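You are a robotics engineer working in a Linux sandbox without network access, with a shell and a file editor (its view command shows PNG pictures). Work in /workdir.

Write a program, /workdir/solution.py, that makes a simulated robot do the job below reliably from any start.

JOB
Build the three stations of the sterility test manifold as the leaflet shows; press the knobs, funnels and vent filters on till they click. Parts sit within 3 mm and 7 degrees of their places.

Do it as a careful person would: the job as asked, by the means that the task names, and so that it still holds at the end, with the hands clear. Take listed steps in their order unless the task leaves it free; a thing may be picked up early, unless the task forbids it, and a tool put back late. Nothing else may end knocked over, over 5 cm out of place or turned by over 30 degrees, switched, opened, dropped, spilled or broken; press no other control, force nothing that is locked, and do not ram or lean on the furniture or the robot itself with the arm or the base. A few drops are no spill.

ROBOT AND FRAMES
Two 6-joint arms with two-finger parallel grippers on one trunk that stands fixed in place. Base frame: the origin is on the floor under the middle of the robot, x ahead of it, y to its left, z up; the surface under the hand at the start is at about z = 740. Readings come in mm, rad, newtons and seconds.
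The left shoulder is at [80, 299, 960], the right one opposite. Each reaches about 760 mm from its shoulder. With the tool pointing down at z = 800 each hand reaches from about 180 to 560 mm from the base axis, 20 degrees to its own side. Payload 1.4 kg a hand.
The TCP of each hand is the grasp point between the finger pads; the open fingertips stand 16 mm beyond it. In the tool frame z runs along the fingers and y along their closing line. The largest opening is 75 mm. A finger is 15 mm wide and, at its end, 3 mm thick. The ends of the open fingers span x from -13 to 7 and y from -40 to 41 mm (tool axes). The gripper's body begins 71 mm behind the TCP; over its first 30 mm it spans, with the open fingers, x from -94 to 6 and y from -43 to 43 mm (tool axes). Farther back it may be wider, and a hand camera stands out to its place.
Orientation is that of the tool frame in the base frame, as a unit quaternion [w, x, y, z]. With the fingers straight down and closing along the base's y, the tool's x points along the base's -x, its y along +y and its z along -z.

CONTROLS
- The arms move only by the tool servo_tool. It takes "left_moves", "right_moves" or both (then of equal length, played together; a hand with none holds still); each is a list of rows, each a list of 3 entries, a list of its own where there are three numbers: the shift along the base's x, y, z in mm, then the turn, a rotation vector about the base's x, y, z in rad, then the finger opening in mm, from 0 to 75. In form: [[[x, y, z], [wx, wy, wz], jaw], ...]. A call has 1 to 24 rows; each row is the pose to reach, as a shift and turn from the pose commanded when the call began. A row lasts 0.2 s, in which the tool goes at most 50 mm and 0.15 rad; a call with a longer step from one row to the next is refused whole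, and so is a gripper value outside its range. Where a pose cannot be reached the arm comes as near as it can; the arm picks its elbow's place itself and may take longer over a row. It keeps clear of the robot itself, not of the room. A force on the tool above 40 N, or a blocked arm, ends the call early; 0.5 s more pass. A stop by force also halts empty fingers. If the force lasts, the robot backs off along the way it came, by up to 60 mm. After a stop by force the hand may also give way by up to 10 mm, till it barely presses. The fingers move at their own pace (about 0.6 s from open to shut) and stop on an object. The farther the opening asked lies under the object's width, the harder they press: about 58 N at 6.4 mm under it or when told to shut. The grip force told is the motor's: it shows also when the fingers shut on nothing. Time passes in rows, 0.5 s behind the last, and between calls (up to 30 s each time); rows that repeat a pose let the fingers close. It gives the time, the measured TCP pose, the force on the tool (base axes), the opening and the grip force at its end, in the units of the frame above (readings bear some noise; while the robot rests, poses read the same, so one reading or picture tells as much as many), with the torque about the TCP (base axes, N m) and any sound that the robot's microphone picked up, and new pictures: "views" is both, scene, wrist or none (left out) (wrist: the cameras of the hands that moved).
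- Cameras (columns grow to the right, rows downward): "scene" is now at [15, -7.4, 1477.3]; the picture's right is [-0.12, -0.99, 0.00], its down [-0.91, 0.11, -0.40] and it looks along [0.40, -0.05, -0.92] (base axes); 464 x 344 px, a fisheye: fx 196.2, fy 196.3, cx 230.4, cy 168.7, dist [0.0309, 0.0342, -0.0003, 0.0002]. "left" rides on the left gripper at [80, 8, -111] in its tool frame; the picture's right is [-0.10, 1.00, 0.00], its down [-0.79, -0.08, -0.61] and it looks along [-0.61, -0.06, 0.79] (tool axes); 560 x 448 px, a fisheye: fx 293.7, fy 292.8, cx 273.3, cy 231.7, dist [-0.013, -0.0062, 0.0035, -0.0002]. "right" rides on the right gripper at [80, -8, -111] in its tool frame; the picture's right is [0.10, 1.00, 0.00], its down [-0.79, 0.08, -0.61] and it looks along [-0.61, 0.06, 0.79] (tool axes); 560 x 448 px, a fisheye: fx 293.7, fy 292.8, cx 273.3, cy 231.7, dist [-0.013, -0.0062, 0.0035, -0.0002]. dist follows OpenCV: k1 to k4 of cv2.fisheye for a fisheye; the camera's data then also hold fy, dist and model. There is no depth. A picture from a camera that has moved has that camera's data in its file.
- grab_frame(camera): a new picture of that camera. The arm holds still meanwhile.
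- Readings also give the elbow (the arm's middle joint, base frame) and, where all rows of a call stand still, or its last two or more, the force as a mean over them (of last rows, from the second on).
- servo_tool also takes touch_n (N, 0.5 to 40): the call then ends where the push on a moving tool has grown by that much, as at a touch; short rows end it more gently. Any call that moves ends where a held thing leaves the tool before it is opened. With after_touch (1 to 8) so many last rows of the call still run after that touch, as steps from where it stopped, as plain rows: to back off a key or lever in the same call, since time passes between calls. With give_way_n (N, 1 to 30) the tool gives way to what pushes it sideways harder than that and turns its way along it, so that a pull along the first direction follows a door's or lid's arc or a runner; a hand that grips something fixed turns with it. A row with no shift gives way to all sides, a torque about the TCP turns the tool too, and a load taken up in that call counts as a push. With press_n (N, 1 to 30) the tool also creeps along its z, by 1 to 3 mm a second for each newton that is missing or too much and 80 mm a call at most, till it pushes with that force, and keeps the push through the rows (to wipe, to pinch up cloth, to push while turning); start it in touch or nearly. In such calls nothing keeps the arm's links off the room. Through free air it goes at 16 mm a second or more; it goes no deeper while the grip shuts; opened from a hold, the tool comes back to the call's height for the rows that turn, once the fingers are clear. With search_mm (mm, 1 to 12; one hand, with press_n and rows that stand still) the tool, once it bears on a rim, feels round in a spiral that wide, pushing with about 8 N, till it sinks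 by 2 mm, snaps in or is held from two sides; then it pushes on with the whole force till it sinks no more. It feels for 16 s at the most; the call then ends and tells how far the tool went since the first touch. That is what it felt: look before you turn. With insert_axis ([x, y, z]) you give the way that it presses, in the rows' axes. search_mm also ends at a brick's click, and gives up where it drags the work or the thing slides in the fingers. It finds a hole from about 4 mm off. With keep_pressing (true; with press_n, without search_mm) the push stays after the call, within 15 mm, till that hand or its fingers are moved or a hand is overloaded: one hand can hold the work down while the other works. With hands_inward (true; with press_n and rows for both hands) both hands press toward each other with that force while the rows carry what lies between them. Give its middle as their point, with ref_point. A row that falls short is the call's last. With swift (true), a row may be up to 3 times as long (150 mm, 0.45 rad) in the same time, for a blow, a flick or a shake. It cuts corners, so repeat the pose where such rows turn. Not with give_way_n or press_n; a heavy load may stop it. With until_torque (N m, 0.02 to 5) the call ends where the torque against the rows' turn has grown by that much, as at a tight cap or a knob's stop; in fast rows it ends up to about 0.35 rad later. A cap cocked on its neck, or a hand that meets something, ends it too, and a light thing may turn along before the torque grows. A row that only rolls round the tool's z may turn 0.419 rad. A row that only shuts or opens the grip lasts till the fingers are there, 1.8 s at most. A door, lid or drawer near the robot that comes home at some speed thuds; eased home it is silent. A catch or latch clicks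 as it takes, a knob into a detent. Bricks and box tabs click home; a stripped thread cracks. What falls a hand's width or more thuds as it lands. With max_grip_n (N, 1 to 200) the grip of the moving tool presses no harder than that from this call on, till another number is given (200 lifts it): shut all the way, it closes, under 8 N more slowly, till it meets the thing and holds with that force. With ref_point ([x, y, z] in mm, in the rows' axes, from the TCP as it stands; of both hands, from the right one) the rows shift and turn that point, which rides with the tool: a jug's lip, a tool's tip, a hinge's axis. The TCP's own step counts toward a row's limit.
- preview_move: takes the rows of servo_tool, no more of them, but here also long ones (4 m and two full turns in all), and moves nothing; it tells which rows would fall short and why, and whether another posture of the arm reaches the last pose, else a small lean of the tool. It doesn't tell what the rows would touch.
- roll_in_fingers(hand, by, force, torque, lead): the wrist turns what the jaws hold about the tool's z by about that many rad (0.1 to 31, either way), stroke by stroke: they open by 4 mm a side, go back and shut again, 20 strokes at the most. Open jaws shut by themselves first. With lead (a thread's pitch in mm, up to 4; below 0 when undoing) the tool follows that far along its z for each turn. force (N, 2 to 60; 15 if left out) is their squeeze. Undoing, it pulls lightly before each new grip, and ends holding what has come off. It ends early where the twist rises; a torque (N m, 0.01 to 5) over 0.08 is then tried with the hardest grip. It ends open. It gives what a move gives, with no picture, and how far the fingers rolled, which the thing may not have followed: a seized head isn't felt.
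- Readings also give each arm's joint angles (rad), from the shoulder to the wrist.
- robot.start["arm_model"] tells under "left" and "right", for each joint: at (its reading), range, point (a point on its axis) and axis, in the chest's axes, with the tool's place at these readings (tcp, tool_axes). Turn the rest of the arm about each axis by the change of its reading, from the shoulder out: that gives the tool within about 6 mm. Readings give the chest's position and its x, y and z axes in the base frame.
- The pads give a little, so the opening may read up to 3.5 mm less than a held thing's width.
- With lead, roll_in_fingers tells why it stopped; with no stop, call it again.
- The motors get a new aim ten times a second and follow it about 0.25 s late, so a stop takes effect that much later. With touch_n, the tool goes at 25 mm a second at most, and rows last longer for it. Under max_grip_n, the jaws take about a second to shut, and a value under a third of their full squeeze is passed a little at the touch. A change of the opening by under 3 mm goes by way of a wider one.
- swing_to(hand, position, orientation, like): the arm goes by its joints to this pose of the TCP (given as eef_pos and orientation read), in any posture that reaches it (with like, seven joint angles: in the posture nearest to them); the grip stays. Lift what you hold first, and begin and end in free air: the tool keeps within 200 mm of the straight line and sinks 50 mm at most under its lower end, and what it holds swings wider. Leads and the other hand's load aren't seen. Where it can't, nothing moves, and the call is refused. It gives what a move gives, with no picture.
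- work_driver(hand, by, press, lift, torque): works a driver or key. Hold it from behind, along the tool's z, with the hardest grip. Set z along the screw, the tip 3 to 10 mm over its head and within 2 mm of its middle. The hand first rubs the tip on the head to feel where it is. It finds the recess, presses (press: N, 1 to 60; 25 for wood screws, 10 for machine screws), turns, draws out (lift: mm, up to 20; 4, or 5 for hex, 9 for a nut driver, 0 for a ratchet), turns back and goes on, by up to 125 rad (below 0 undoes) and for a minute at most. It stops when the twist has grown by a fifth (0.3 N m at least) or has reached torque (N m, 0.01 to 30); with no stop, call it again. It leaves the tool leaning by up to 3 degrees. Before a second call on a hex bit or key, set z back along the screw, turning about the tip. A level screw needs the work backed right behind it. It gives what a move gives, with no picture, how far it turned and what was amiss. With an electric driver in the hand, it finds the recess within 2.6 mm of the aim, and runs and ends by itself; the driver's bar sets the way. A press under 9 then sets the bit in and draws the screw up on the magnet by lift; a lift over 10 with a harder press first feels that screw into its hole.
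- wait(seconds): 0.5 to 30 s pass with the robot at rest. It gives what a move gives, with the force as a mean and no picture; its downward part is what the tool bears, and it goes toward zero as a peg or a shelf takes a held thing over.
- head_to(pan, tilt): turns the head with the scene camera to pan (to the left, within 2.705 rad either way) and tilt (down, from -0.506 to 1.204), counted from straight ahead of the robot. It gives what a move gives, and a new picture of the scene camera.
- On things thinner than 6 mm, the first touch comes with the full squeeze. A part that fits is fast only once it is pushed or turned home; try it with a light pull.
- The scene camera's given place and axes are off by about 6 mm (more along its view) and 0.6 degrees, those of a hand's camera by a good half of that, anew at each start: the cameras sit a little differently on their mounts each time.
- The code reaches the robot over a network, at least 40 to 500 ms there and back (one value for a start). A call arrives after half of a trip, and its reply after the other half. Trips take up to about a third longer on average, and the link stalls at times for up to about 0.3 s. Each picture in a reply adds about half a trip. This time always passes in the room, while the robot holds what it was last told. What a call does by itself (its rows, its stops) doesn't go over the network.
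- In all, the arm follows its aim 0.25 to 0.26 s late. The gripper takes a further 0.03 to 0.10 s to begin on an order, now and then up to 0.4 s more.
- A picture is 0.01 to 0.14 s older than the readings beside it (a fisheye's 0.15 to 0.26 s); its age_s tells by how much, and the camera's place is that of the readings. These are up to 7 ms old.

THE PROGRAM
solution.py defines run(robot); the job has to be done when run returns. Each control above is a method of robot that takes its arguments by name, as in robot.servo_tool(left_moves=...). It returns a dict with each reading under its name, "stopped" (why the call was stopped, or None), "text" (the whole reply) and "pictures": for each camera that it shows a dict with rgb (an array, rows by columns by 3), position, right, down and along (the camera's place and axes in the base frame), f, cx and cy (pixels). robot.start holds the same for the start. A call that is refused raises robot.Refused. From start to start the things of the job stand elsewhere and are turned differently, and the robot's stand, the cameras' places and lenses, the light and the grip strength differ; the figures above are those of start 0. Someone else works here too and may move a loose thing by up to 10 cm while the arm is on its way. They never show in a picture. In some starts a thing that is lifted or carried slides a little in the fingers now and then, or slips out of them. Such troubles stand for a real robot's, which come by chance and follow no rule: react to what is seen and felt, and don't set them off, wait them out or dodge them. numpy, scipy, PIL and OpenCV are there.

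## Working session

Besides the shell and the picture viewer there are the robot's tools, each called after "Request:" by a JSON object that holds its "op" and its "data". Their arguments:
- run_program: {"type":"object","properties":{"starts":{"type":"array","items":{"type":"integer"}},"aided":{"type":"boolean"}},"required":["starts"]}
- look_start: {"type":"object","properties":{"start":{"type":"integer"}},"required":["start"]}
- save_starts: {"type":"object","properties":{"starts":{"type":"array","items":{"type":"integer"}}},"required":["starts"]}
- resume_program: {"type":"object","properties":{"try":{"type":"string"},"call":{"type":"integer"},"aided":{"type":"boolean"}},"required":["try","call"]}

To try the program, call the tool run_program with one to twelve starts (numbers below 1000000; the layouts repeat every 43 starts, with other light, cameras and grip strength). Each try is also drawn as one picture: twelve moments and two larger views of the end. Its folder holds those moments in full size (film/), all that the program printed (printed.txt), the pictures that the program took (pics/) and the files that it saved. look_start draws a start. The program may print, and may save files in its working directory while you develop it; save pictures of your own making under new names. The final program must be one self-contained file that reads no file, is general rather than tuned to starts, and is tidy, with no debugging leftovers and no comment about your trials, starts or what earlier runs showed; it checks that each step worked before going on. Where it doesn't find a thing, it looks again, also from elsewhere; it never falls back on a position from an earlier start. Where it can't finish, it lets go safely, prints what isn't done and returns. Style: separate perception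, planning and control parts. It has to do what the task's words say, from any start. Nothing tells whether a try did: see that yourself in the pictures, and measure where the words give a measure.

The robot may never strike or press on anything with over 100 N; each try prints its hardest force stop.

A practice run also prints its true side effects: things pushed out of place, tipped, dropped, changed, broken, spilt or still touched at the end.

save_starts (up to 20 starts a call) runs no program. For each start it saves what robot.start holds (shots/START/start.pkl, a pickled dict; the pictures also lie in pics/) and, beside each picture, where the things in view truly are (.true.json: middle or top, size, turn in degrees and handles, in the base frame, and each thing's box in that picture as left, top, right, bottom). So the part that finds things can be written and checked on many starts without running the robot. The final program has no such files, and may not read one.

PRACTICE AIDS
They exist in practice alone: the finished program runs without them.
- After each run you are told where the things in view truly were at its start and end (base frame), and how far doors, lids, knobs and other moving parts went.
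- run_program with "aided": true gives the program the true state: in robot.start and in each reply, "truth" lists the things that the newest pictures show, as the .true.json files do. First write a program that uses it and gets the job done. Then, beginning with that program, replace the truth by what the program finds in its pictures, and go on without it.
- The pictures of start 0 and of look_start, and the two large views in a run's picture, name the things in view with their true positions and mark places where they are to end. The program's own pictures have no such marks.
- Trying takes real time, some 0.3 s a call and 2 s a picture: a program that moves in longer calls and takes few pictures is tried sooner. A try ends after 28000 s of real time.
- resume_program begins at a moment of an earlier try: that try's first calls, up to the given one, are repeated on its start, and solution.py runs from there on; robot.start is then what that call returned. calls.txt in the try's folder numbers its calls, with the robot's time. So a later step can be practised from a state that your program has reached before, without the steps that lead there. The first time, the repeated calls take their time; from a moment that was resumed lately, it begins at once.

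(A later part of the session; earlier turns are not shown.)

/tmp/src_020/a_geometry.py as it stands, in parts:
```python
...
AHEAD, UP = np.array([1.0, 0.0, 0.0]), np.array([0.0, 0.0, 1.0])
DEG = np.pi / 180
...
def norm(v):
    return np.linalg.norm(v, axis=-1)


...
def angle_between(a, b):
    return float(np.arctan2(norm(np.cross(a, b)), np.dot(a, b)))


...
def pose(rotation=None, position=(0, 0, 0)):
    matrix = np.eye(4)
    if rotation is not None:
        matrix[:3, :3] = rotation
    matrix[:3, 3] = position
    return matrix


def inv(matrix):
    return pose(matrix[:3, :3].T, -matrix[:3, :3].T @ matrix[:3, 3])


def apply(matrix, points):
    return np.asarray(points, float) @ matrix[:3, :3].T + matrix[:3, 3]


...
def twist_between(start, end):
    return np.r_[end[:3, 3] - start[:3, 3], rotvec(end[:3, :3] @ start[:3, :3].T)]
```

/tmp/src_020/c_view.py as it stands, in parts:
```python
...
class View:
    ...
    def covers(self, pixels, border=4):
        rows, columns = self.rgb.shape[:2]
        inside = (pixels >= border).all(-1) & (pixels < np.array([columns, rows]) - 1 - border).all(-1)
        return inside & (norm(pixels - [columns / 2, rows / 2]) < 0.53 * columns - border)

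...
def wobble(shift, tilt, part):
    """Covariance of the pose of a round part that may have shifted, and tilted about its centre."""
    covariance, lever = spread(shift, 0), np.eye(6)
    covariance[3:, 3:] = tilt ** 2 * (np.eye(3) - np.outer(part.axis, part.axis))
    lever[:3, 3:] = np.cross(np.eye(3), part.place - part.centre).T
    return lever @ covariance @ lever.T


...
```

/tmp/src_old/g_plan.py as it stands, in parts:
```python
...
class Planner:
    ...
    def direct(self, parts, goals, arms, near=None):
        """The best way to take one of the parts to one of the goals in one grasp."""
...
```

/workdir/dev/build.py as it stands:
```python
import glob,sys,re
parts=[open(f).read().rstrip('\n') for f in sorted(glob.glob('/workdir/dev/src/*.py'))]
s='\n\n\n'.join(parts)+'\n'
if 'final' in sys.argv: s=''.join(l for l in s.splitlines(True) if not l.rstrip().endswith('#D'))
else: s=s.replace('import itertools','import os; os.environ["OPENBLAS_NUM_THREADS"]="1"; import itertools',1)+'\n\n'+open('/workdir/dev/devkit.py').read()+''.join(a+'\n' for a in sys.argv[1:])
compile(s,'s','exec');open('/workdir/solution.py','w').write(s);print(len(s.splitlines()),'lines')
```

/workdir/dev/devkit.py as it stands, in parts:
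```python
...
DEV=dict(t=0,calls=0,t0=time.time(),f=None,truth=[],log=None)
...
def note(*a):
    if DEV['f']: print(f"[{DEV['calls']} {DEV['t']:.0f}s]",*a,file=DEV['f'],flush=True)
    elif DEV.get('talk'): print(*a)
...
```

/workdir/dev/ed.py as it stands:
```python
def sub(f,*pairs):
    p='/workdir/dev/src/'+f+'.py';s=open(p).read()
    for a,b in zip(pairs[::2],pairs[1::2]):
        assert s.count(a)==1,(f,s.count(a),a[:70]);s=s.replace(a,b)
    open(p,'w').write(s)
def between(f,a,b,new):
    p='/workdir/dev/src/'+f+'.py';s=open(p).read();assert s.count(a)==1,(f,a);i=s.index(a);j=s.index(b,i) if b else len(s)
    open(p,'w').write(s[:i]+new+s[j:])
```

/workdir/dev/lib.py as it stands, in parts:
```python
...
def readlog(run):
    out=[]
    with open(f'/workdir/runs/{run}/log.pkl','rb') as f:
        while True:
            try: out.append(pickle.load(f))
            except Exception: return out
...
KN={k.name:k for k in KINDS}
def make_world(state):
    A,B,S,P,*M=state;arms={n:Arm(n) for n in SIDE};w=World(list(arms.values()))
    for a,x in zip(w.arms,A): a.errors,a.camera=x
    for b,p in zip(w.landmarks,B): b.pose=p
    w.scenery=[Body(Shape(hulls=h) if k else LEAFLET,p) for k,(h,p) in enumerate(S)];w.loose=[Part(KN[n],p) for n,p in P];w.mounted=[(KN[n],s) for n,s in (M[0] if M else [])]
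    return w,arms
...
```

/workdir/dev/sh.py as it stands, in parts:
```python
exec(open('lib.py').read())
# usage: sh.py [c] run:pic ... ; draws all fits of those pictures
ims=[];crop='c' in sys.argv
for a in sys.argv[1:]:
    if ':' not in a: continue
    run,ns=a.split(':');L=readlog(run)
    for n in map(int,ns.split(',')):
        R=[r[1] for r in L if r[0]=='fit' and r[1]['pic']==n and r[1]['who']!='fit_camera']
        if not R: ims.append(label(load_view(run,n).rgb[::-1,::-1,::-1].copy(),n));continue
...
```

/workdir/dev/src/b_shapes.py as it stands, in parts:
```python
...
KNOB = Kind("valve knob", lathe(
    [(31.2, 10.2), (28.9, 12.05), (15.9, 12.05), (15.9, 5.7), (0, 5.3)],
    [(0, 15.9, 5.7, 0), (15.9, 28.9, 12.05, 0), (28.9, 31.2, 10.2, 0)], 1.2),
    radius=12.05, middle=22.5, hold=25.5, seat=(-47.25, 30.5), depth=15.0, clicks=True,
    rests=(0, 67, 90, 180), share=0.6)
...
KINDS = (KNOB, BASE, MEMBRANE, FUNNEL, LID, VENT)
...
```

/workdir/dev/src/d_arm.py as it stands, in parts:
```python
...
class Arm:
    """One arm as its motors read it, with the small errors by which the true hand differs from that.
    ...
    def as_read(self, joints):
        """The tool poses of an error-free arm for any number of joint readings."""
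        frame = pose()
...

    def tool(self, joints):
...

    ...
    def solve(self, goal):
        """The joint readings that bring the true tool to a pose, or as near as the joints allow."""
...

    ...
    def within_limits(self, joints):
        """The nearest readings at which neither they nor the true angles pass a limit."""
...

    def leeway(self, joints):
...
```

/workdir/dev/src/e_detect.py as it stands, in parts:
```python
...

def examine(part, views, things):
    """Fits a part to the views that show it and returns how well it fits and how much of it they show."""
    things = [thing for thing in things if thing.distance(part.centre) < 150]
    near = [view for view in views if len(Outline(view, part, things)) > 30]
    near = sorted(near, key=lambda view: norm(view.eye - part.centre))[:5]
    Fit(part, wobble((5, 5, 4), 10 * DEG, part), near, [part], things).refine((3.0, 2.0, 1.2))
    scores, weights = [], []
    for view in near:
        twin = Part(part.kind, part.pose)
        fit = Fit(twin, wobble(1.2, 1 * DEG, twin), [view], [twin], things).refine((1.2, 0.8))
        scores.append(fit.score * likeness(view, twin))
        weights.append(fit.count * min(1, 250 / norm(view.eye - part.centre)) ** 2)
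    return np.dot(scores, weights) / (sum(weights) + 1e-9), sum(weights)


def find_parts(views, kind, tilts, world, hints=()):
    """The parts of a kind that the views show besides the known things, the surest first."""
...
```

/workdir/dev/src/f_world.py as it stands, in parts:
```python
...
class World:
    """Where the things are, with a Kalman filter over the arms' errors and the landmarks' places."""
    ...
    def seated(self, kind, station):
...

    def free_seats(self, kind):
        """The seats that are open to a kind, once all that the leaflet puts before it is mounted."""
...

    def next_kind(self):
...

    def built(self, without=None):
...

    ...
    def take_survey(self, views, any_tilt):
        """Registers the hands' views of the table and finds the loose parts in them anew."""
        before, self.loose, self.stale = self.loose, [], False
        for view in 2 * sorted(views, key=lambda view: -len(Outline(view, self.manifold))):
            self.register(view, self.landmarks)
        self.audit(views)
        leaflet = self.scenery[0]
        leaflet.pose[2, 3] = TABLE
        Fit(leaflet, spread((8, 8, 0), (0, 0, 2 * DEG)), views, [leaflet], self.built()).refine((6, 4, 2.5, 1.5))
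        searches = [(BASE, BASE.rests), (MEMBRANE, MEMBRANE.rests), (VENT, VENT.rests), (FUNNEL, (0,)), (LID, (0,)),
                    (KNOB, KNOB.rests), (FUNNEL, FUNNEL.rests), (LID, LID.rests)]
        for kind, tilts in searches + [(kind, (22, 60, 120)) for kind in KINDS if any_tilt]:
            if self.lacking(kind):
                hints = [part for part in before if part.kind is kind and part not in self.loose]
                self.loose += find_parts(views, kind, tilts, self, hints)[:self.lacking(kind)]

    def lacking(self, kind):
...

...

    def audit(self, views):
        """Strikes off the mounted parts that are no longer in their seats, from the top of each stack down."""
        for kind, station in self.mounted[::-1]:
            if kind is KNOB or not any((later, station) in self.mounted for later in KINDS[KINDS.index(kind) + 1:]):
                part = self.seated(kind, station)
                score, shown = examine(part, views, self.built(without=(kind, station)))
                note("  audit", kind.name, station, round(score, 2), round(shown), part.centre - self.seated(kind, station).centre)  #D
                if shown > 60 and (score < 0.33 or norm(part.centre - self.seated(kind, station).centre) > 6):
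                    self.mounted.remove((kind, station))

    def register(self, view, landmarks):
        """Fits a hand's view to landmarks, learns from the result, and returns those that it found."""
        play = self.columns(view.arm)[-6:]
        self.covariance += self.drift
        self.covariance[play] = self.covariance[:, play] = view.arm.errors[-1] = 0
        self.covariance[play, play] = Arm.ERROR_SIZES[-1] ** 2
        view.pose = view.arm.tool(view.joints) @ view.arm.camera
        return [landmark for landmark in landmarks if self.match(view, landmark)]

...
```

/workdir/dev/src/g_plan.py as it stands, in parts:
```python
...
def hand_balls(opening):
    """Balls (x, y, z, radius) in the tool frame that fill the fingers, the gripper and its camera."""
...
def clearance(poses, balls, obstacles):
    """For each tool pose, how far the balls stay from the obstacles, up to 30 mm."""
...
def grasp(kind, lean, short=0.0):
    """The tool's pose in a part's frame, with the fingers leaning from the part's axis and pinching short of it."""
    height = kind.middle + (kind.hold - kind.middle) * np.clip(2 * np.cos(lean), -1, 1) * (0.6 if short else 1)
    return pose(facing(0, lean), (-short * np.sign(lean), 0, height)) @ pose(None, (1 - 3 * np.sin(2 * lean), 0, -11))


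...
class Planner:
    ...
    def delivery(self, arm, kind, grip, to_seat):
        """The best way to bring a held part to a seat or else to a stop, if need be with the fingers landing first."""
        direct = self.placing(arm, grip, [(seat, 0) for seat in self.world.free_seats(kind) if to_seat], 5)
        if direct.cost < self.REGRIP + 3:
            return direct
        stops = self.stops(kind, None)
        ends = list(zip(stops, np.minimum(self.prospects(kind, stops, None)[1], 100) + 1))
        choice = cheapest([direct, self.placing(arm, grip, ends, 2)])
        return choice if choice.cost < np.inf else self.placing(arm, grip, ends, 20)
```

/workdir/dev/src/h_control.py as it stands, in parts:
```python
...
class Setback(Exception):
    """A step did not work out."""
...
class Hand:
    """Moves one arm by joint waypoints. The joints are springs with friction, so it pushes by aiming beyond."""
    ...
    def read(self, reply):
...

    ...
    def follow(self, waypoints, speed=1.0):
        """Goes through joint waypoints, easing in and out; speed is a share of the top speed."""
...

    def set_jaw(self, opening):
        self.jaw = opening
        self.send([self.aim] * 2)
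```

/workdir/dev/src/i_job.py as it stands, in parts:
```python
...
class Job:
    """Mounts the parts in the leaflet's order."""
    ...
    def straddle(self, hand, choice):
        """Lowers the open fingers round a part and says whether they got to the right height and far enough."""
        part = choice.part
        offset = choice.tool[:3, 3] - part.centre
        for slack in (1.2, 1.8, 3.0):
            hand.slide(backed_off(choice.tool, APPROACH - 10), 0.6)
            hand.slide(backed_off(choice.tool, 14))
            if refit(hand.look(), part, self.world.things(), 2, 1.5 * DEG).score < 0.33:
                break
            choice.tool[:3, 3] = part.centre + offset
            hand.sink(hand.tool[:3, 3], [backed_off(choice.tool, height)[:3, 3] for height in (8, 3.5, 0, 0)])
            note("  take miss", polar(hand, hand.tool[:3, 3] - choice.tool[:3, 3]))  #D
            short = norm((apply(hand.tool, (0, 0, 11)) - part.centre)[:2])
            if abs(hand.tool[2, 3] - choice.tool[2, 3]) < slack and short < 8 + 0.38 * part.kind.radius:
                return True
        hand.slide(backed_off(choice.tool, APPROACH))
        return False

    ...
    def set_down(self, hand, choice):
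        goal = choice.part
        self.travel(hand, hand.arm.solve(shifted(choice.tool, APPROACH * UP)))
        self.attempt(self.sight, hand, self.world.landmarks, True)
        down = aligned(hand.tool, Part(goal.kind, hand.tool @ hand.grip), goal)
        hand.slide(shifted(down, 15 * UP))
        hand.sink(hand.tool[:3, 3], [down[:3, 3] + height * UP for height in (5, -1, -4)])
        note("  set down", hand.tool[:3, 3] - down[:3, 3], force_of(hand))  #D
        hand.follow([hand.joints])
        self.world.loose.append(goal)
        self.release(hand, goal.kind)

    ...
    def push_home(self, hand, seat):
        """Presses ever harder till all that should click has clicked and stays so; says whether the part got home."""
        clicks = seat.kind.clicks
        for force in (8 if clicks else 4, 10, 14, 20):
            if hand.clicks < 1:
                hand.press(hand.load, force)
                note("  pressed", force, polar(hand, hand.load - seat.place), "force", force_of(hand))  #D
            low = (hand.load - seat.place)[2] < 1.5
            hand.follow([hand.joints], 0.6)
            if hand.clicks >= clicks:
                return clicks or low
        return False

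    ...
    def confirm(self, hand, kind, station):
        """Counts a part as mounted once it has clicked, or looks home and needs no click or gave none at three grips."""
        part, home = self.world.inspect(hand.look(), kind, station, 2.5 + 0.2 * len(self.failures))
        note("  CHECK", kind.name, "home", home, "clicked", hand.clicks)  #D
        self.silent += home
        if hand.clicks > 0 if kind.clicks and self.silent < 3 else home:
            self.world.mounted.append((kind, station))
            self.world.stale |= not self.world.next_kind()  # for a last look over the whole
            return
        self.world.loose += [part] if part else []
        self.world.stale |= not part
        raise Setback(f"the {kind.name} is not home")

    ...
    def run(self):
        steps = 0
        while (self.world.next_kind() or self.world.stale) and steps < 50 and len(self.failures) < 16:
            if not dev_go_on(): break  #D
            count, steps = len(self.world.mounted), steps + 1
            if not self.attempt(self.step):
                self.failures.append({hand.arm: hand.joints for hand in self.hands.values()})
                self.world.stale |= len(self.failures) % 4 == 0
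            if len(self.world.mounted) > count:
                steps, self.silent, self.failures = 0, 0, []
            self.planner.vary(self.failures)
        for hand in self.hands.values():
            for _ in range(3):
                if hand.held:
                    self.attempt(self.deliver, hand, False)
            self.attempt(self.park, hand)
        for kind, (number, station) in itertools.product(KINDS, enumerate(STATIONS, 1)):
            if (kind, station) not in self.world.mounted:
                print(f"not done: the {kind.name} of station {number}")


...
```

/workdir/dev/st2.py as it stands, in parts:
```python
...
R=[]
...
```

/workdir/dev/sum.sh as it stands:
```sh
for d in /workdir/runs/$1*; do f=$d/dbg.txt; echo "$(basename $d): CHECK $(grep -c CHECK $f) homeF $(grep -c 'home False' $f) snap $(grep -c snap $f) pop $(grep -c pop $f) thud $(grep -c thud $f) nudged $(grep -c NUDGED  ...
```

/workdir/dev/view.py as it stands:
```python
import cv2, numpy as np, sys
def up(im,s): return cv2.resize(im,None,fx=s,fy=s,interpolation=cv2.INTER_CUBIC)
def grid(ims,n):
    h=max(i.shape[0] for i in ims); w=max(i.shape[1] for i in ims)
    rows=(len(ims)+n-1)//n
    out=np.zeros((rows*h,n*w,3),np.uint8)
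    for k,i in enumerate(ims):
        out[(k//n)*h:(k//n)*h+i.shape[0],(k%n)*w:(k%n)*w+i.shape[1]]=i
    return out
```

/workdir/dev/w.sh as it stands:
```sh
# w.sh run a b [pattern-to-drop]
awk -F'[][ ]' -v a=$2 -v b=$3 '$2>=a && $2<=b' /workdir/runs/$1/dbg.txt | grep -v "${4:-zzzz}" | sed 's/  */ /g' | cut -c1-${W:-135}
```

```bash
cd /workdir/dev && python3 build.py "DEV['limit']=1500" && python3 smoke.py 019_start18 85 && python3 - <<'EOF'
exec(open('lib.py').read())
w,arms=make_world([r[2] for r in readlog('021_start13') if r[0]=='world'][1]);rng=np.random.default_rng(0)
for A in w.arms:
    E=[]
    for k in range(600):
        j=rng.uniform([-1,0,.47,-.5,.8,-1.9],[1,1.4,2.6,1.4,2.3,1.9])
        if A.leeway(j)<0.05 or A.tool(j)[0,3]<180 or not 1.9<j[1:4].sum()<4: continue
        T=A.tool(j);E.append(norm(twist_between(A.tool(A.solve(T)),T)*np.repeat([1,150],3)));assert np.abs(A.within_limits(j)-j).max()<1e-6,j
    print(len(E),np.percentile(E,[50,90,99,100]))
EOF
```

```text
1867 lines
undefined {'setback'}
unused {'truth_part', 'json', '_', 'DEV_COUNT', '__len__', '__getattr__'}
odd attrs {'co_name', 'f_code', 'process_time', 'grab_frame', 'environ', 'wait', 'flush', 'servo_tool', '_getframe', 'head_to', 'product'}
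replayed 70
378 [0. 0. 0. 0.]
296 [0. 0. 0. 0.]
```

Request:
{"op": "run_program", "data": {"starts": [17,103,146,64]}}

```text
start 17: the program ran to its end; ended at 1564 s after 682 calls; force stops 0; side effects: none; picture: runs/023_start17/film.png
truly, at the start (base frame, mm): filter manifold middle [547.0, 57.0, 766.0], turned -90.0 degrees; filter base middle [411.0, 529.0, 758.0], turned 75.0 degrees; membrane disc middle [488.0, 378.0, 753.0], turned 163.0 degrees; funnel lid middle [475.0, -325.0, 758.0], turned -44.0 degrees; filter base middle [772.0, 439.0, 758.0], turned -1.0 degrees; membrane disc middle [746.0, 302.0, 747.0], turned -174.0 degrees; funnel lid middle [412.0, -414.0, 752.0], turned 73.0 degrees; filter base middle [422.0, 128.0, 758.0], turned 17.0 degrees; membrane disc middle [338.0, 114.0, 747.0], turned -141.0 degrees; funnel lid middle [590.0, -440.0, 752.0], turned -176.0 degrees; valve knob middle [397.0, 370.0, 761.0], turned -12.0 degrees; filter funnel middle [346.0, -148.0, 774.0], turned 102.0 degrees; vent filter middle [671.0, -203.0, 752.0], turned 139.0 degrees; valve knob middle [456.0, 312.0, 761.0], turned -128.0 degrees; filter funnel middle [449.0, -199.0, 780.0], turned 146.0 degrees; vent filter middle [345.0, -38.0, 752.0], turned 21.0 degrees
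truly, at the end (base frame, mm): filter manifold middle [547.0, 57.0, 766.0], turned -90.0 degrees; filter base middle [557.0, 142.0, 791.0], turned 18.0 degrees; funnel lid middle [558.0, 57.0, 875.0], turned -25.0 degrees; filter base middle [557.0, -28.0, 791.0], turned -34.0 degrees; funnel lid middle [557.0, 141.0, 875.0], turned 169.0 degrees; filter base middle [558.0, 56.0, 791.0], turned 24.0 degrees; funnel lid middle [399.0, -4.0, 752.0], turned -151.0 degrees; valve knob middle [499.0, 142.0, 787.0], turned -44.0 degrees; filter funnel middle [557.0, 142.0, 835.0], turned 149.0 degrees; vent filter middle [558.0, 57.0, 891.0], turned 132.0 degrees; valve knob middle [499.0, -28.0, 787.0], turned -145.0 degrees; filter funnel middle [558.0, 56.0, 835.0], turned 137.0 degrees; vent filter middle [557.0, 141.0, 891.0], turned 68.0 degrees; valve knob middle [499.0, 57.0, 787.0], turned 158.0 degrees; filter funnel middle [557.0, -28.0, 835.0], turned -138.0 degrees; vent filter middle [399.0, -4.0, 769.0], turned 74.0 degrees
the part that bears the vent filter is not to be seen
the funnel lid is not to be seen in the fingers
not done: the funnel lid of station 3
not done: the vent filter of station 3

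start 103: the program ran to its end; ended at 1104 s after 592 calls; force stops 0; side effects: none; picture: runs/023_start103/film.png
truly, at the start (base frame, mm): filter manifold middle [547.0, 57.0, 766.0], turned -90.0 degrees; filter base middle [411.0, 529.0, 758.0], turned 75.0 degrees; membrane disc middle [488.0, 378.0, 753.0], turned 163.0 degrees; funnel lid middle [475.0, -325.0, 758.0], turned -44.0 degrees; filter base middle [772.0, 439.0, 758.0], turned -1.0 degrees; membrane disc middle [745.0, 302.0, 747.0], turned -174.0 degrees; funnel lid middle [412.0, -414.0, 752.0], turned 73.0 degrees; filter base middle [422.0, 129.0, 758.0], turned 17.0 degrees; membrane disc middle [338.0, 114.0, 747.0], turned -141.0 degrees; funnel lid middle [590.0, -440.0, 752.0], turned -176.0 degrees; valve knob middle [397.0, 370.0, 761.0], turned -12.0 degrees; filter funnel middle [346.0, -148.0, 774.0], turned 102.0 degrees; vent filter middle [671.0, -203.0, 752.0], turned 139.0 degrees; valve knob middle [456.0, 312.0, 761.0], turned -128.0 degrees; filter funnel middle [449.0, -199.0, 780.0], turned 146.0 degrees; vent filter middle [345.0, -38.0, 752.0], turned 21.0 degrees
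truly, at the end (base frame, mm): filter manifold middle [547.0, 57.0, 766.0], turned -90.0 degrees; filter base middle [557.0, 141.0, 791.0], turned 19.0 degrees; funnel lid middle [557.0, 57.0, 875.0], turned -21.0 degrees; filter base middle [557.0, -28.0, 791.0], turned -25.0 degrees; funnel lid middle [557.0, 141.0, 875.0], turned 152.0 degrees; filter base middle [557.0, 57.0, 791.0], turned 25.0 degrees; funnel lid middle [557.0, -28.0, 875.0], turned -135.0 degrees; valve knob middle [499.0, 142.0, 787.0], turned -44.0 degrees; filter funnel middle [557.0, 141.0, 835.0], turned 141.0 degrees; vent filter middle [557.0, 57.0, 891.0], turned -165.0 degrees; valve knob middle [499.0, -28.0, 787.0], turned -136.0 degrees; filter funnel middle [557.0, 57.0, 835.0], turned 146.0 degrees; vent filter middle [557.0, 141.0, 891.0], turned 61.0 degrees; valve knob middle [499.0, 57.0, 787.0], turned 159.0 degrees; filter funnel middle [557.0, -28.0, 835.0], turned -136.0 degrees; vent filter middle [557.0, -28.0, 891.0], turned 112.0 degrees
the fingers do not get round the filter base

start 146: the program ran to its end; ended at 1551 s after 849 calls; force stops 0; side effects: none; picture: runs/023_start146/film.png
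truly, at the start (base frame, mm): filter manifold middle [547.0, 57.0, 766.0], turned -90.0 degrees; filter base middle [411.0, 529.0, 758.0], turned 75.0 degrees; membrane disc middle [488.0, 378.0, 753.0], turned 163.0 degrees; funnel lid middle [475.0, -325.0, 758.0], turned -44.0 degrees; filter base middle [772.0, 439.0, 758.0], turned -1.0 degrees; membrane disc middle [746.0, 302.0, 747.0], turned -174.0 degrees; funnel lid middle [412.0, -414.0, 752.0], turned 73.0 degrees; filter base middle [422.0, 128.0, 758.0], turned 17.0 degrees; membrane disc middle [338.0, 114.0, 747.0], turned -141.0 degrees; funnel lid middle [590.0, -440.0, 752.0], turned -176.0 degrees; valve knob middle [397.0, 370.0, 761.0], turned -12.0 degrees; filter funnel middle [346.0, -148.0, 774.0], turned 102.0 degrees; vent filter middle [671.0, -203.0, 752.0], turned 139.0 degrees; valve knob middle [456.0, 312.0, 761.0], turned -128.0 degrees; filter funnel middle [449.0, -199.0, 780.0], turned 146.0 degrees; vent filter middle [345.0, -38.0, 752.0], turned 21.0 degrees
truly, at the end (base frame, mm): filter manifold middle [547.0, 56.0, 766.0], turned -90.0 degrees; funnel lid middle [557.0, 56.0, 875.0], turned -12.0 degrees; funnel lid middle [326.0, 419.0, 752.0], turned -143.0 degrees; funnel lid middle [556.0, -29.0, 875.0], turned -137.0 degrees; filter funnel middle [557.0, 141.0, 835.0], turned 142.0 degrees; vent filter middle [557.0, 56.0, 891.0], turned -158.0 degrees; filter funnel middle [557.0, 57.0, 835.0], turned 146.0 degrees; vent filter middle [326.0, 419.0, 769.0], turned 117.0 degrees; filter funnel middle [557.0, -29.0, 835.0], turned -136.0 degrees; filter base board middle [510.0, 330.0, 753.0], turned -90.0 degrees
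the fingers do not get round the filter base
the membrane disc does not go into its seat
the membrane disc does not go into its seat
the part that bears the vent filter is not to be seen
not done: the funnel lid of station 1
not done: the vent filter of station 1

start 64: the program ran to its end; ended at 1293 s after 742 calls; force stops 0; side effects: none; picture: runs/023_start64/film.png
truly, at the start (base frame, mm): filter manifold middle [481.0, 55.0, 766.0], turned -87.0 degrees; filter base middle [319.0, 112.0, 758.0], turned 86.0 degrees; membrane disc middle [449.0, 537.0, 747.0], turned 143.0 degrees; funnel lid middle [458.0, -175.0, 758.0], turned -52.0 degrees; filter base middle [353.0, 399.0, 764.0], turned -85.0 degrees; membrane disc middle [449.0, 234.0, 753.0], turned 63.0 degrees; funnel lid middle [453.0, -292.0, 758.0], turned -94.0 degrees; filter base middle [621.0, 514.0, 758.0], turned -56.0 degrees; membrane disc middle [742.0, 398.0, 747.0], turned 63.0 degrees; funnel lid middle [353.0, -227.0, 759.0], turned -175.0 degrees; valve knob middle [294.0, 391.0, 755.0], turned 82.0 degrees; filter funnel middle [591.0, -139.0, 779.0], turned 28.0 degrees; vent filter middle [590.0, 84.0, 752.0], turned -94.0 degrees; valve knob middle [290.0, 500.0, 755.0], turned -131.0 degrees; filter funnel middle [354.0, -65.0, 774.0], turned -4.0 degrees; vent filter middle [334.0, 18.0, 752.0], turned 162.0 degrees
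truly, at the end (base frame, mm): filter manifold middle [481.0, 55.0, 766.0], turned -87.0 degrees; filter base middle [491.0, 55.0, 791.0], turned 92.0 degrees; funnel lid middle [491.0, 55.0, 875.0], turned -29.0 degrees; filter base middle [487.0, 140.0, 791.0], turned -124.0 degrees; funnel lid middle [496.0, -29.0, 875.0], turned -63.0 degrees; filter base middle [495.0, -29.0, 791.0], turned -123.0 degrees; funnel lid middle [487.0, 140.0, 875.0], turned -144.0 degrees; filter funnel middle [491.0, 55.0, 835.0], turned 91.0 degrees; vent filter middle [496.0, -29.0, 891.0], turned -72.0 degrees; valve knob middle [429.0, 138.0, 787.0], turned 165.0 degrees; filter funnel middle [487.0, 140.0, 835.0], turned 28.0 degrees; vent filter middle [487.0, 140.0, 891.0], turned 178.0 degrees; valve knob middle [433.0, 53.0, 787.0], turned -24.0 degrees; filter funnel middle [495.0, -29.0, 835.0], turned 98.0 degrees; vent filter middle [491.0, 55.0, 891.0], turned -154.0 degrees; filter base board middle [460.0, 330.0, 753.0], turned -90.0 degrees
the membrane disc does not go into its seat
the membrane disc does not go into its seat
things have moved round the filter funnel
```

```bash
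cd /workdir/dev && sh sum.sh 023; python3 st2.py 023; for r in 023_start17 023_start146; do n=$(grep "bears" ../runs/$r/dbg.txt | head -1 | awk -F'[][ ]' '{print $2}'); echo $r $n; W=125 sh w.sh $r $((n-24)) $n "overview\|board\|replan\|register"; done
```

```text
023_start103: CHECK 18 homeF 0 snap 9 pop 0 thud 0 nudged 4 stage2 19 setdown 1 nopath 0 setback 1 auditmin 0.53
023_start146: CHECK 18 homeF 0 snap 9 pop 0 thud 0 nudged 11 stage2 29 setdown 4 nopath 0 setback 4 auditmin 0.21
023_start17: CHECK 18 homeF 0 snap 9 pop 0 thud 0 nudged 3 stage2 20 setdown 3 nopath 0 setback 2 auditmin 0.33
023_start64: CHECK 18 homeF 0 snap 9 pop 0 thud 0 nudged 9 stage2 29 setdown 1 nopath 2 setback 3 auditmin 0.48
elbow 0.8 5 [-0.81  0.69 -0.52] [0.64 1.02 1.95] bad 1
elbow 1.0 31 [-0.35  0.26  0.15] [1.05 0.6  2.42] bad 3
elbow 1.2 31 [0.19 0.33 0.18] [0.79 0.84 1.93] bad 2
elbow 1.4 17 [ 0.22  0.52 -0.44] [0.5  0.73 0.76] bad 1
elbow 1.6 9 [0.67 0.39 0.57] [1.49 0.69 1.49] bad 2
elbow 1.8 4 [0.31 0.05 0.58] [1.38 0.29 1.15] bad 1
slant 15 48 [0.12 0.35 0.31] [0.85 0.79 2.01] bad 3
slant 30 25 [-0.61  0.51 -0.66] [0.91 0.74 1.98] bad 4
slant 45 23 [0.49 0.23 0.45] [1.14 0.6  1.45] bad 3
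Counter({('023_start64', 'L'): 4, ('023_start146', 'R'): 3, ('023_start17', 'L'): 2, ('023_start103', 'L'): 1})
023_start17 598
[583 1233s] audit vent filter 0.0 0.56 153 [0.96 0.37 1.19]
[583 1233s] audit vent filter 85.0 0.55 200 [-5.37 -2.52 4.08]
[583 1233s] audit vent filter -85.0 0.38 171 [-5.26 1.63 -1.56]
[583 1233s] audit funnel lid 85.0 0.51 282 [-0.53 0.2 -0.15]
[583 1233s] audit valve knob 85.0 0.66 286 [ 0.31 0.03 -0.02]
[583 1233s] audit valve knob 0.0 0.6 340 [ 0.19 -0.5 -0.01]
[583 1233s] audit valve knob -85.0 0.63 471 [ 0.22 -0.37 0.09]
[583 1233s] found vent filter ['[556. -29. 895.] t4 s0.55 e4.6']
[583 1233s] ===== fetch vent filter 4.2 right [556.56 -28.8 882.14] [0.52 0.72 1.25 0.51 1.7 0.22]
[585 1248s] refit vent filter pic 585 score 0.71 like 0.95 n 199 tilt 1.5 [559.82 -26.81 879.46] [ 3.26 2. -2.68 -3.03 0.45 -
[588 1253s] refit vent filter pic 588 score 0.64 like 0.95 n 200 tilt 2.2 [559.89 -27.2 879.29] [ 0.07 -0.39 -0.17 0.72 -0.61
[591 1258s] take miss [-0.39 -0.22 0.52]
[592 1260s] closed 26.4 27.8
[593 1262s] ===== deliver 1.7 85.0 [561.39 -26.58 878. ] [ 0.49 0.81 1.09 0.63 1.53 -0.05] slant 37
[595 1264s] held pic 595 score 0.54 n 211 in tool [ 0.18 0.26 -0.18 -0.46 0.05 0.13]
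[595 1264s] refit funnel lid pic 595 score 0.31 like 1.00 n 244 tilt 0.3 [560.37 -27.23 861.11] [-1.1 -0.27 -0.59 0.28 0.06 0
[598 1270s] held pic 598 score 0.54 n 211 in tool [-0.17 0.09 0.18 -0.11 -0.34 0.07]
[598 1270s] refit funnel lid pic 598 score 0.25 like 1.00 n 244 tilt 0.3 [561.09 -26.05 861.6 ] [-0.18 0.74 -0.1 -0.21 -0.18 
[598 1270s] SETBACK the part that bears the vent filter is not to be seen
[598 1270s] ===== deliver 10.1 None [ 347.42 -195. 741.53] [0.31 0.62 1.94 0.6 1.59 0.31] slant 1
023_start146 786
[771 1307s] audit vent filter 0.0 0.65 196 [-0.25 0.23 1.3 ]
[771 1307s] audit vent filter 85.0 0.59 222 [-0.92 -0.46 1.48]
[771 1307s] audit vent filter -85.0 0.47 149 [-4.35 4.64 -0.86]
[771 1307s] audit funnel lid -85.0 0.54 321 [-0.22 0.58 0.15]
[771 1307s] audit valve knob 85.0 0.64 352 [ 0.17 -0.06 0.12]
[771 1307s] audit valve knob 0.0 0.65 359 [ 0.01 -0.18 0.04]
[771 1307s] audit valve knob -85.0 0.66 485 [-0.11 -0.03 0.16]
[771 1307s] found vent filter ['[548. 153. 893.] t164 s0.56 e3.9']
[771 1307s] ===== fetch vent filter 17.0 left [550.58 150.31 905.47] [ 0.18 0.49 1.65 0.31 1.12 -0.45]
[774 1336s] refit vent filter pic 774 score 0.61 like 0.70 n 145 tilt 178.9 [556.38 143.66 905.35] [ 5.81 -6.65 -0.12 -13.23 
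[774 1336s] found vent filter ['[557. 143. 893.] t2 s0.63 e5.9']
[776 1339s] refit vent filter pic 776 score 0.71 like 0.95 n 207 tilt 2.5 [557.91 141.69 878.55] [ 0.94 -1.18 -1.17 0.15 -0.3
[779 1343s] refit vent filter pic 779 score 0.65 like 0.93 n 198 tilt 2.0 [558.41 142.61 878.1 ] [ 0.5 0.92 -0.45 0.07 0.64 -
[782 1346s] take miss [ 0.58 -0.46 0.42]
[783 1348s] closed 26.1 27.8
[784 1349s] ===== deliver 1.1 -85.0 [557.09 141.48 878. ] [0.3 0.66 1.3 0.63 1.55 0.08] slant 30
[786 1352s] held pic 786 score 0.49 n 205 in tool [-0.38 -0.25 0.53 0.18 -1.31 -0.04]
[786 1352s] refit funnel lid pic 786 score 0.26 like 1.00 n 243 tilt 0.1 [556.04 141.81 861.44] [-0.93 0.35 -0.26 -0.03 -0.14
[786 1352s] SETBACK the part that bears the vent filter is not to be seen
[786 1352s] ===== deliver 9.2 None [332.42 420. 741.53] [-0.35 0.68 1.86 0.69 1.59 -0.3 ] slant 7
```

```bash
cd /workdir/dev && cat > /tmp/x.py <<'EOF'
from ed import *
between('f_world','    def audit(self','    def register(self','''    def looks_empty(self, views, kind, station):
        """Whether the views fail to show a mounted part that no later one covers."""
        if kind is not KNOB and any((later, station) in self.mounted for later in KINDS[KINDS.index(kind) + 1:]):
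            return False
        score, shown = examine(self.seated(kind, station), views, self.built(without=(kind, station)), 0.2)
        note("  audit", kind.name, station, round(score, 2), round(shown))  #D
        return shown > 60 and score < 0.33

''')
sub('f_world','''        self.audit(views)
''','','''        for kind, tilts in searches + [(kind, (22, 60, 120)) for kind in KINDS if any_tilt]:
            if self.lacking(kind):
                hints = [part for part in before if part.kind is kind and part not in self.loose]
                self.loose += find_parts(views, kind, tilts, self, hints)[:self.lacking(kind)]
''','''        doubted = [seat for seat in self.mounted if self.looks_empty(views, *seat)]
        for kind, tilts in searches + [(kind, (22, 60, 120)) for kind in KINDS if any_tilt]:
            wanted = self.lacking(kind) + sum(kind in seat for seat in doubted)
            if wanted > 0:
                hints = [part for part in before if part.kind is kind and part not in self.loose]
                self.loose += find_parts(views, kind, tilts, self, hints)[:wanted]
        for kind, station in doubted:
            if self.lacking(kind) < 0:
                self.mounted.remove((kind, station))
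''','''        """Registers the hands' views of the table and finds the loose parts in them anew."""''',
'''        """Registers the hands' views of the table and finds the loose parts in them anew.

        A mounted part counts as loose again only if its seat looks empty and it is found elsewhere.
        """''')
sub('e_detect','def examine(part, views, things):','def examine(part, views, things, doubt=1.0):','wobble((5, 5, 4), 10 * DEG, part), near','wobble(doubt * np.array([5, 5, 4]), doubt * 10 * DEG, part), near')
sub('i_job','''            self.world.stale |= not self.world.next_kind()  # for a last look over the whole
''','','while (self.world.next_kind() or self.world.stale) and','while self.world.next_kind() and')
EOF
python3 - < /tmp/x.py; for r in 023_start146 023_start64; do a=$(grep "fetch membrane" ../runs/$r/dbg.txt | sed -n 3p | awk -F'[][ ]' '{print $2}');  n=$(grep "CHECK membrane" ../runs/$r/dbg.txt | tail -1 | awk -F'[][ ]' '{print $2}'); echo $r; W=105 sh w.sh $r $a $n "overview\|board\|replan\|register\|held pic\|refit\|stage1\|NUDGED" | cut -d']' -f2-; done
```

```text
023_start146
 CHECK membrane disc home True clicked 0
 ===== fetch membrane disc 14.5 left [743.76 302.72 740.95] [0.01 1.39 0.6 0.31 1.65 0.15]
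 take miss [-1.37 -1.02 -0.61]
 closed 37.4 39.0
 ===== deliver 4.0 85.0 [557.01 -27.98 804.5 ] [ 0.55 0.84 1.41 0.08 1.44 -0.04] slant 45
 stage2 off [ 0.41 0.96 -1.15] tilt 2.1 bias [-0.29 0.05 0. ]
 entered [ 2.12 -0.33 3.73] of 4.0 force [ 1.3 -1.1 -2.1]
 ON RIM? [ 1.95 -0.15 3.48]
 stage2 off [ 0.8 -0.16 -0.91] tilt 0.6 bias [-0.29 0.05 0. ]
 entered [2.71 0.3 3.06] of 4.0 force [ 1.2 -1. -2.2]
 ON RIM? [3.3 0.01 3.31]
 stage2 off [ 0.01 -0.32 -0.69] tilt 1.0 bias [ 0.87 -0.15 -0. ]
 entered [3.71 0.01 2.82] of 4.0 force [ 1. -0.9 -1.8]
 ON RIM? [4.56 0.26 3.11]
 stage2 off [ 0.19 0.72 -0.6 ] tilt 1.5 bias [-1.26 0.22 0. ]
 entered [1.63 0.33 3.75] of 4.0 force [ 1.4 -1.2 -2.5]
 ON RIM? [ 1.74 -0.16 3.75]
 SETBACK the membrane disc does not go into its seat
 ===== deliver 4.8 85.0 [556.19 -27.58 804.5 ] [0.68 0.92 1.26 0.26 2.01 0.58] slant 46
 stage2 off [ 1.17 -0.53 2.84] tilt 0.6 bias [ 0.25 0.15 -0. ]
 entered [ 3.32 -0.1 4.46] of 4.0 force [ 1.1 -0.6 -2.4]
 ON RIM? [ 1.44 -0.59 3.74]
 stage2 off [-0.5 0.29 -1.17] tilt 1.1 bias [ 1.54 0.88 -0. ]
 entered [4.16 1.95 4.63] of 4.0 force [ 1.2 -0.9 -2.4]
 ON RIM? [3.17 1.23 3.54]
 stage2 off [ 1.1 -0.63 1.21] tilt 0.9 bias [-1.88 -1.08 0. ]
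 entered [ 0.67 -0.92 3.31] of 4.0 force [ 0.9 -0.6 -2. ]
 ON RIM? [ 1.01 -1.69 3.69]
 stage2 off [0.2 0.23 1.37] tilt 1.8 bias [-0.69 -0.39 0. ]
 entered [ 2.41 -0.57 3.74] of 4.0 force [ 1.1 -0.8 -2.5]
 ON RIM? [ 1.38 -1.37 3.09]
 SETBACK the membrane disc does not go into its seat
 ===== deliver 12.5 None [415. 0. 740.] [ 0.74 0.65 2.22 -0.59 1.66 0.19] slant 48
 set down [ 2.02 -1.98 -1. ] [ 1. -0.9 -2.4]
 ===== fetch membrane disc 4.2 right [415. 0. 740.] [0.71 0.72 1.79 0.14 1.65 0.14]
 take miss [-0.15 0.05 0.43]
 closed 37.4 39.0
 ===== deliver 1.5 85.0 [556.89 -27.41 804.5 ] [ 0.49 1.01 0.96 0.69 1.54 -0.06] slant 29
 stage2 off [0.4 0.38 0.99] tilt 0.8 bias [-0.26 0.03 0. ]
 entered [0.91 0.54 1.27] of 4.0 force [ 0.5 0.6 -2.2]
 slid [ 0.79 -0.08 -0.13] force [ 0.8 0.6 -2.3]
 pressed 4 [ 0.11 0.81 -0.41] force [-0.2 0.1 -2.9]
 CHECK membrane disc home True clicked 0
 ===== fetch filter funnel 0.6 left [ 346.35 -148.23 739.67] [1. 0.94 1.18 0.6 1.53 0.08]
023_start64
 CHECK membrane disc home True clicked 0
 ===== fetch membrane disc 14.8 left [741.08 398.1 740.29] [-0.19 1.48 0.47 0.33 1.33 -0.17]
 no clear path -0.4022410660073561
 take miss [-2.58 -0.19 -4.45]
 take miss [-3.81 -0.31 -5.02]
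 take miss [-1.14 0.03 -1.39]
 closed 37.4 39.0
 ===== deliver 4.0 85.0 [493.18 -28.69 804.5 ] [ 0.65 0.66 1.78 -0.12 1.55 -0. ] slant 47
 no clear path -1.3470271287415407
 stage2 off [2.63 0.1 2.39] tilt 1.1 bias [-0.29 0.04 0. ]
 stage2 off [-0.62 -0.41 0.16] tilt 1.2 bias [-0.29 0.04 0. ]
 entered [2.37 0.05 3.62] of 4.0 force [ 1.7 -1.5 -2.8]
 ON RIM? [ 2.76 -0.09 4.25]
 stage2 off [-0.82 0.08 -0.77] tilt 0.6 bias [ 0.88 -0.12 -0. ]
 entered [4.01 0.47 3.67] of 4.0 force [ 1.8 -1.6 -2.6]
 ON RIM? [4.13 0.27 3.99]
 stage2 off [0.06 0.41 0.54] tilt 1.3 bias [-1.27 0.17 0. ]
 entered [ 1.14 -0.45 3.18] of 4.0 force [ 2.4 -1.8 -3.4]
 ON RIM? [ 1.31 -0.49 3.72]
 SETBACK the membrane disc does not go into its seat
 ===== deliver 5.2 85.0 [493.61 -28.26 804.5 ] [0.77 0.72 1.66 0.04 2.03 0.5 ] slant 47
 stage2 off [1.41 0.08 1.37] tilt 0.3 bias [ 0.27 0.13 -0. ]
 entered [ 2.14 -0.31 3.51] of 4.0 force [ 1.4 -0.9 -2.2]
 ON RIM? [ 2.18 -0.18 3.55]
 stage2 off [3.09 0.59 3.18] tilt 0.3 bias [ 1.61 0.75 -0. ]
 stage2 off [2.78 0.33 2.85] tilt 0.5 bias [-1.96 -0.92 0. ]
 stage2 off [ 1.51 -0.08 0.19] tilt 0.3 bias [-0.72 -0.33 0. ]
 entered [ 1.38 -0.49 3.48] of 4.0 force [ 1.4 -0.9 -2.4]
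 ON RIM? [ 0.8 -0.06 3.66]
 slid [2.37 0.27 3.04] force [ 1. -0.8 -1.9]
 pressed 4 [1.33 0.31 1.96] force [-0.2 0.1 -3.4]
 ON RIM? [ 1.78 -0.21 3.9 ]
 SETBACK the membrane disc does not go into its seat
 ===== deliver 11.5 None [295. 105. 740.] [ 0.37 0.4 2.59 -0.25 0.85 -0.97] slant 47
 set down [ 2.25 -2.68 -1.18] [ 0.5 -0.6 -2.3]
 ===== fetch membrane disc 4.1 left [295. 105. 740.] [ 0.65 0.37 2.36 0.12 1.32 -0.68]
 take miss [-0.56 -0.79 -0.01]
 closed 37.4 39.0
 ===== deliver 1.4 85.0 [493.65 -28.74 804.5 ] [ 0.65 1.03 0.88 0.86 1.56 -0. ] slant 22
 stage2 off [-1.23 1.38 0.24] tilt 3.7 bias [-0.24 0.04 0. ]
 stage2 off [-1.43 -0.43 -2.69] tilt 3.3 bias [-0.23 0.04 0. ]
 entered [0.34 0.36 3.3 ] of 4.0 force [ 0.3 -0.5 -1.4]
 ON RIM? [-1.34 0.25 0.74]
 slid [-0.69 0.17 0.19] force [ 0.1 -0.3 -1.5]
 pressed 4 [-1.6 0.07 -0.7 ] force [ 0.1 -0.1 -4.3]
 CHECK membrane disc home True clicked 0
 ===== fetch filter funnel 0.3 left [352.73 -64.25 739.76] [ 0.9 0.83 1.38 0.67 1.56 -0.04]
```

```bash
cd /workdir/dev && cat > q12.py <<'EOF'
exec(open('lib.py').read())
import re
for run in sorted(sum([glob.glob(f'/workdir/runs/{a}*') for a in sys.argv[1:]],[])):
    run=os.path.basename(run);F={r[1]['pic']:r[1] for r in readlog(run) if r[0]=='fit' and r[1]['who']=='fit_held' and r[1]['bodies'][0][0]=='membrane disc'};last=None
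    for l in open(f'/workdir/runs/{run}/dbg.txt'):
        if not l.startswith('['): continue
        n=int(l[1:].split()[0]);V=[np.array(x.split(),float) for x in re.findall(r'\[([-\d. ]*)\]',l)]
        if 'stage2' in l: last=(n,V[0]+V[1]) if n in F else None
        if 'entered' in l and last:
            f=F[last[0]];T=inv(f['bodies'][0][1])@f['cam']@inv(f['mount']);s=angle_between(-T[:3,2],UP)/DEG
            if s>33 or V[0][2]>2.5: print(run,last[0],f'lean {s:.0f} corner',apply(T,[5.9,0,16])[2].round(1),'from',last[1],'to',V[0])
EOF
python3 q12.py 019 02; python3 sh.py c 023_start64:$(grep "stage2 off \[-0.62" ../runs/023_start64/dbg.txt | awk -F'[][ ]' '{print $2","$2+4}')
```

```text
019_start20 267 lean 29 corner 2.8 from [-1.75  0.34 -3.83] to [ 0.54 -0.19  4.45]
019_start3 303 lean 22 corner 7.9 from [ 1.08 -0.71  1.72] to [0.64 0.47 5.47]
020_start11 293 lean 36 corner 5.5 from [-0.54  0.65  1.73] to [-0.43  0.26  0.15]
021_start25 237 lean 36 corner 6.5 from [-0.78 -0.15 -0.61] to [ 0.03  0.55 -0.08]
021_start25 263 lean 46 corner 6.3 from [-1.02  0.56 -0.21] to [1.27 0.27 2.53]
022_start12 302 lean 29 corner 6.1 from [-1.43  0.26 -0.68] to [0.33 0.69 2.82]
022_start12 331 lean 36 corner 5.8 from [ 1.43 -0.72  1.93] to [ 0.47 -0.07 -0.09]
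022_start21 272 lean 48 corner 6.2 from [-0.87  1.14 -0.41] to [-0.16 -0.33 -0.22]
022_start60 342 lean 47 corner 4.0 from [ 1.08 -0.79  2.53] to [ 1.57 -1.16  2.59]
022_start60 383 lean 50 corner 3.0 from [1.38 0.87 0.83] to [4.15 0.83 4.3 ]
022_start60 396 lean 51 corner 2.9 from [-1.63 -1.8  -2.07] to [-0.43 -1.61  2.01]
023_start103 286 lean 48 corner 6.9 from [-0.37  0.02 -1.88] to [0.01 0.11 0.65]
023_start146 304 lean 47 corner 1.3 from [ 0.12  1.01 -1.15] to [ 2.12 -0.33  3.73]
023_start146 317 lean 47 corner 1.2 from [ 0.51 -0.11 -0.91] to [2.71 0.3  3.06]
023_start146 330 lean 47 corner 1.3 from [ 0.88 -0.47 -0.69] to [3.71 0.01 2.82]
023_start146 343 lean 47 corner 1.1 from [-1.07  0.94 -0.6 ] to [1.63 0.33 3.75]
023_start146 357 lean 48 corner 0.8 from [ 1.42 -0.38  2.84] to [ 3.32 -0.1   4.46]
023_start146 370 lean 49 corner 0.6 from [ 1.04  1.17 -1.17] to [4.16 1.95 4.63]
023_start146 383 lean 49 corner 0.8 from [-0.78 -1.71  1.21] to [ 0.67 -0.92  3.31]
023_start146 396 lean 49 corner 0.7 from [-0.49 -0.16  1.37] to [ 2.41 -0.57  3.74]
023_start17 263 lean 56 corner 6.3 from [-0.23  0.59  0.77] to [2.47 0.66 1.11]
023_start64 294 lean 47 corner 0.9 from [-0.91 -0.37  0.16] to [2.37 0.05 3.62]
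023_start64 307 lean 47 corner 0.9 from [ 0.06 -0.04 -0.77] to [4.01 0.47 3.67]
023_start64 320 lean 48 corner 1.0 from [-1.21  0.58  0.54] to [ 1.14 -0.45  3.18]
023_start64 334 lean 47 corner 1.1 from [1.68 0.21 1.37] to [ 2.14 -0.31  3.51]
023_start64 365 lean 47 corner 1.2 from [ 0.79 -0.41  0.19] to [ 1.38 -0.49  3.48]
023_start64 414 lean 22 corner 5.6 from [-1.66 -0.39 -2.69] to [0.34 0.36 3.3 ]
```

```bash
cd /workdir/dev && cat > q13.py <<'EOF'
exec(open('lib.py').read())
import collections
G=collections.defaultdict(list)
for run in sorted(sum([glob.glob(f'/workdir/runs/{a}*') for a in sys.argv[1:]],[])):
    L=readlog(os.path.basename(run))
    for i,r in enumerate(L):
        if r[0]=='move' and r[5]=='take':
            A=Arm(r[1]);z=lambda j:A.as_read(j)[2,3];G[round(r[2][2]/0.3)*0.3].append((z(L[i+1][1])-z(r[2]),z(r[3])-z(r[2])))
for k in sorted(G): v=np.array(G[k]);print(round(k,1),len(v),'dz,lead mean',v.mean(0),'sd',v.std(0),'min',v.min(0),'max',v.max(0))
EOF
python3 q13.py 019 02
```

```text
0.3 1 dz,lead mean [ 0.2  -1.94] sd [0. 0.] min [ 0.2  -1.94] max [ 0.2  -1.94]
0.6 21 dz,lead mean [-0.72 -3.41] sd [1.47 2.15] min [-4.3  -7.25] max [2.4  1.83]
0.9 56 dz,lead mean [-0.52 -3.73] sd [0.78 1.23] min [-3.6  -5.89] max [ 0.6  -0.98]
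1.2 73 dz,lead mean [-0.45 -3.3 ] sd [0.57 0.99] min [-1.7  -6.38] max [ 0.4  -1.45]
1.5 72 dz,lead mean [-0.36 -2.73] sd [0.56 0.97] min [-2.   -5.54] max [ 0.8  -0.71]
1.8 100 dz,lead mean [-0.33 -2.31] sd [0.48 0.86] min [-1.7  -4.09] max [ 1.2  -0.31]
2.1 107 dz,lead mean [-0.31 -1.82] sd [0.38 0.93] min [-1.2  -4.33] max [0.6  0.47]
2.4 92 dz,lead mean [-0.31 -1.28] sd [0.29 0.75] min [-0.9  -3.55] max [0.5  0.89]
2.7 38 dz,lead mean [-0.27 -1.06] sd [0.51 0.64] min [-1.9  -2.22] max [0.7  0.59]
```

```bash
cd /workdir/dev && cat > /tmp/x.py <<'EOF'
from ed import *
sub('g_plan',' * (0.6 if short else 1)','',
'''        if direct.cost < self.REGRIP + 3:
''','''        if direct.tool is not None and clearance(direct.tool[None], hand_balls(2 * kind.radius), self.world.built())[0] < -1.2:
            direct.cost += 5 * self.REGRIP
        if direct.cost < self.REGRIP + 3:
''')
sub('h_control','''    def set_jaw(self, opening):''','''    def ease(self, share=1.0):
        """Takes back a share of the aim's lead, so that the hand stays where it is without pushing."""
        self.follow([self.aim + share * (self.joints - self.aim)], 0.6)

    def set_jaw(self, opening):''')
sub('i_job','''            note("  take miss"''','''            hand.ease(0.5)
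            note("  take miss"''','''        hand.follow([hand.joints])
        self.world.loose''','''        hand.ease()
        self.world.loose''','hand.follow([hand.joints], 0.6)','hand.ease()','''        hand.follow([hand.joints])
        part, seat''','''        hand.ease()
        part, seat''')
EOF
python3 - < /tmp/x.py; cat > q14.py <<'EOF'
# finger clearance at seats for the grips seen in runs
exec(open('lib.py').read())
import collections
G=collections.defaultdict(list)
for run in sorted(sum([glob.glob(f'/workdir/runs/{a}*') for a in sys.argv[1:]],[])):
    for r in readlog(os.path.basename(run)):
        if r[0]=='fit' and r[1]['who']=='fit_held' and r[1]['score']>.44:
            f=r[1];k=KN[f['bodies'][0][0]];T=inv(f['bodies'][0][1])@f['cam']@inv(f['mount'])
            if angle_between(-T[:3,2],UP)>1.05: continue
            w=World([Arm('left'),Arm('right')]);w.mounted=[(q,0.) for q in KINDS[1:KINDS.index(k)]];B=hand_balls(2*k.radius)
            G[k.name].append(clearance((w.seated(k,0.).pose@T)[None],B[B[:,2]>-20],w.built())[0])
for k,v in G.items(): print(k,len(v),np.percentile(v,[0,2,10,50]))
EOF
python3 q14.py 019 02
cat >> devkit.py <<'EOF'
# optional test drops: the jaws open on the way to a seat
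DEV['drops']=[];DEV['dropping']=False
_mount=Job.mount
def _dropping(self,hand,choice):
    if hand.held.name in DEV['drops'] and len(self.world.free_seats(hand.held))==2:
        DEV['drops'].remove(hand.held.name);DEV['dropping']=True
    return _mount(self,hand,choice)
Job.mount=_dropping
_send=Hand.send
def _send_dropping(self,aims):
    if not DEV['dropping']: return _send(self,aims)
    DEV['dropping']=False;k=max(1,int(len(aims)*np.random.default_rng(DEV['calls']).uniform(0.1,0.6)))
    _send(self,aims[:k]);self.jaw=75;_send(self,[self.aim]*2);self.jaw=0;_send(self,[self.aim]*2);note('TEST DROP',self.held.name,self.load)
    raise Setback('test drop')
Hand.send=_send_dropping
EOF
python3 build.py "DEV['limit']=3000" "DEV['drops']=[k.name for k in KINDS]" && python3 smoke.py 019_start18 55
```

```text
valve knob 304 [2.76 3.58 4.28 5.58]
filter base 320 [12.04 12.14 12.25 12.43]
membrane disc 372 [-3.01 -2.81 -2.42  1.17]
filter funnel 299 [21.01 21.73 22.83 24.3 ]
funnel lid 278 [0.59 1.25 2.01 3.08]
vent filter 306 [3.29 4.03 4.74 5.91]
1894 lines
undefined {'setback'}
unused {'json', 'DEV_COUNT', 'truth_part', '__getattr__', '_', '__len__'}
odd attrs {'grab_frame', 'flush', 'f_code', 'environ', 'wait', 'head_to', 'co_name', 'servo_tool', '_getframe', 'process_time', 'product'}
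replayed 40
```

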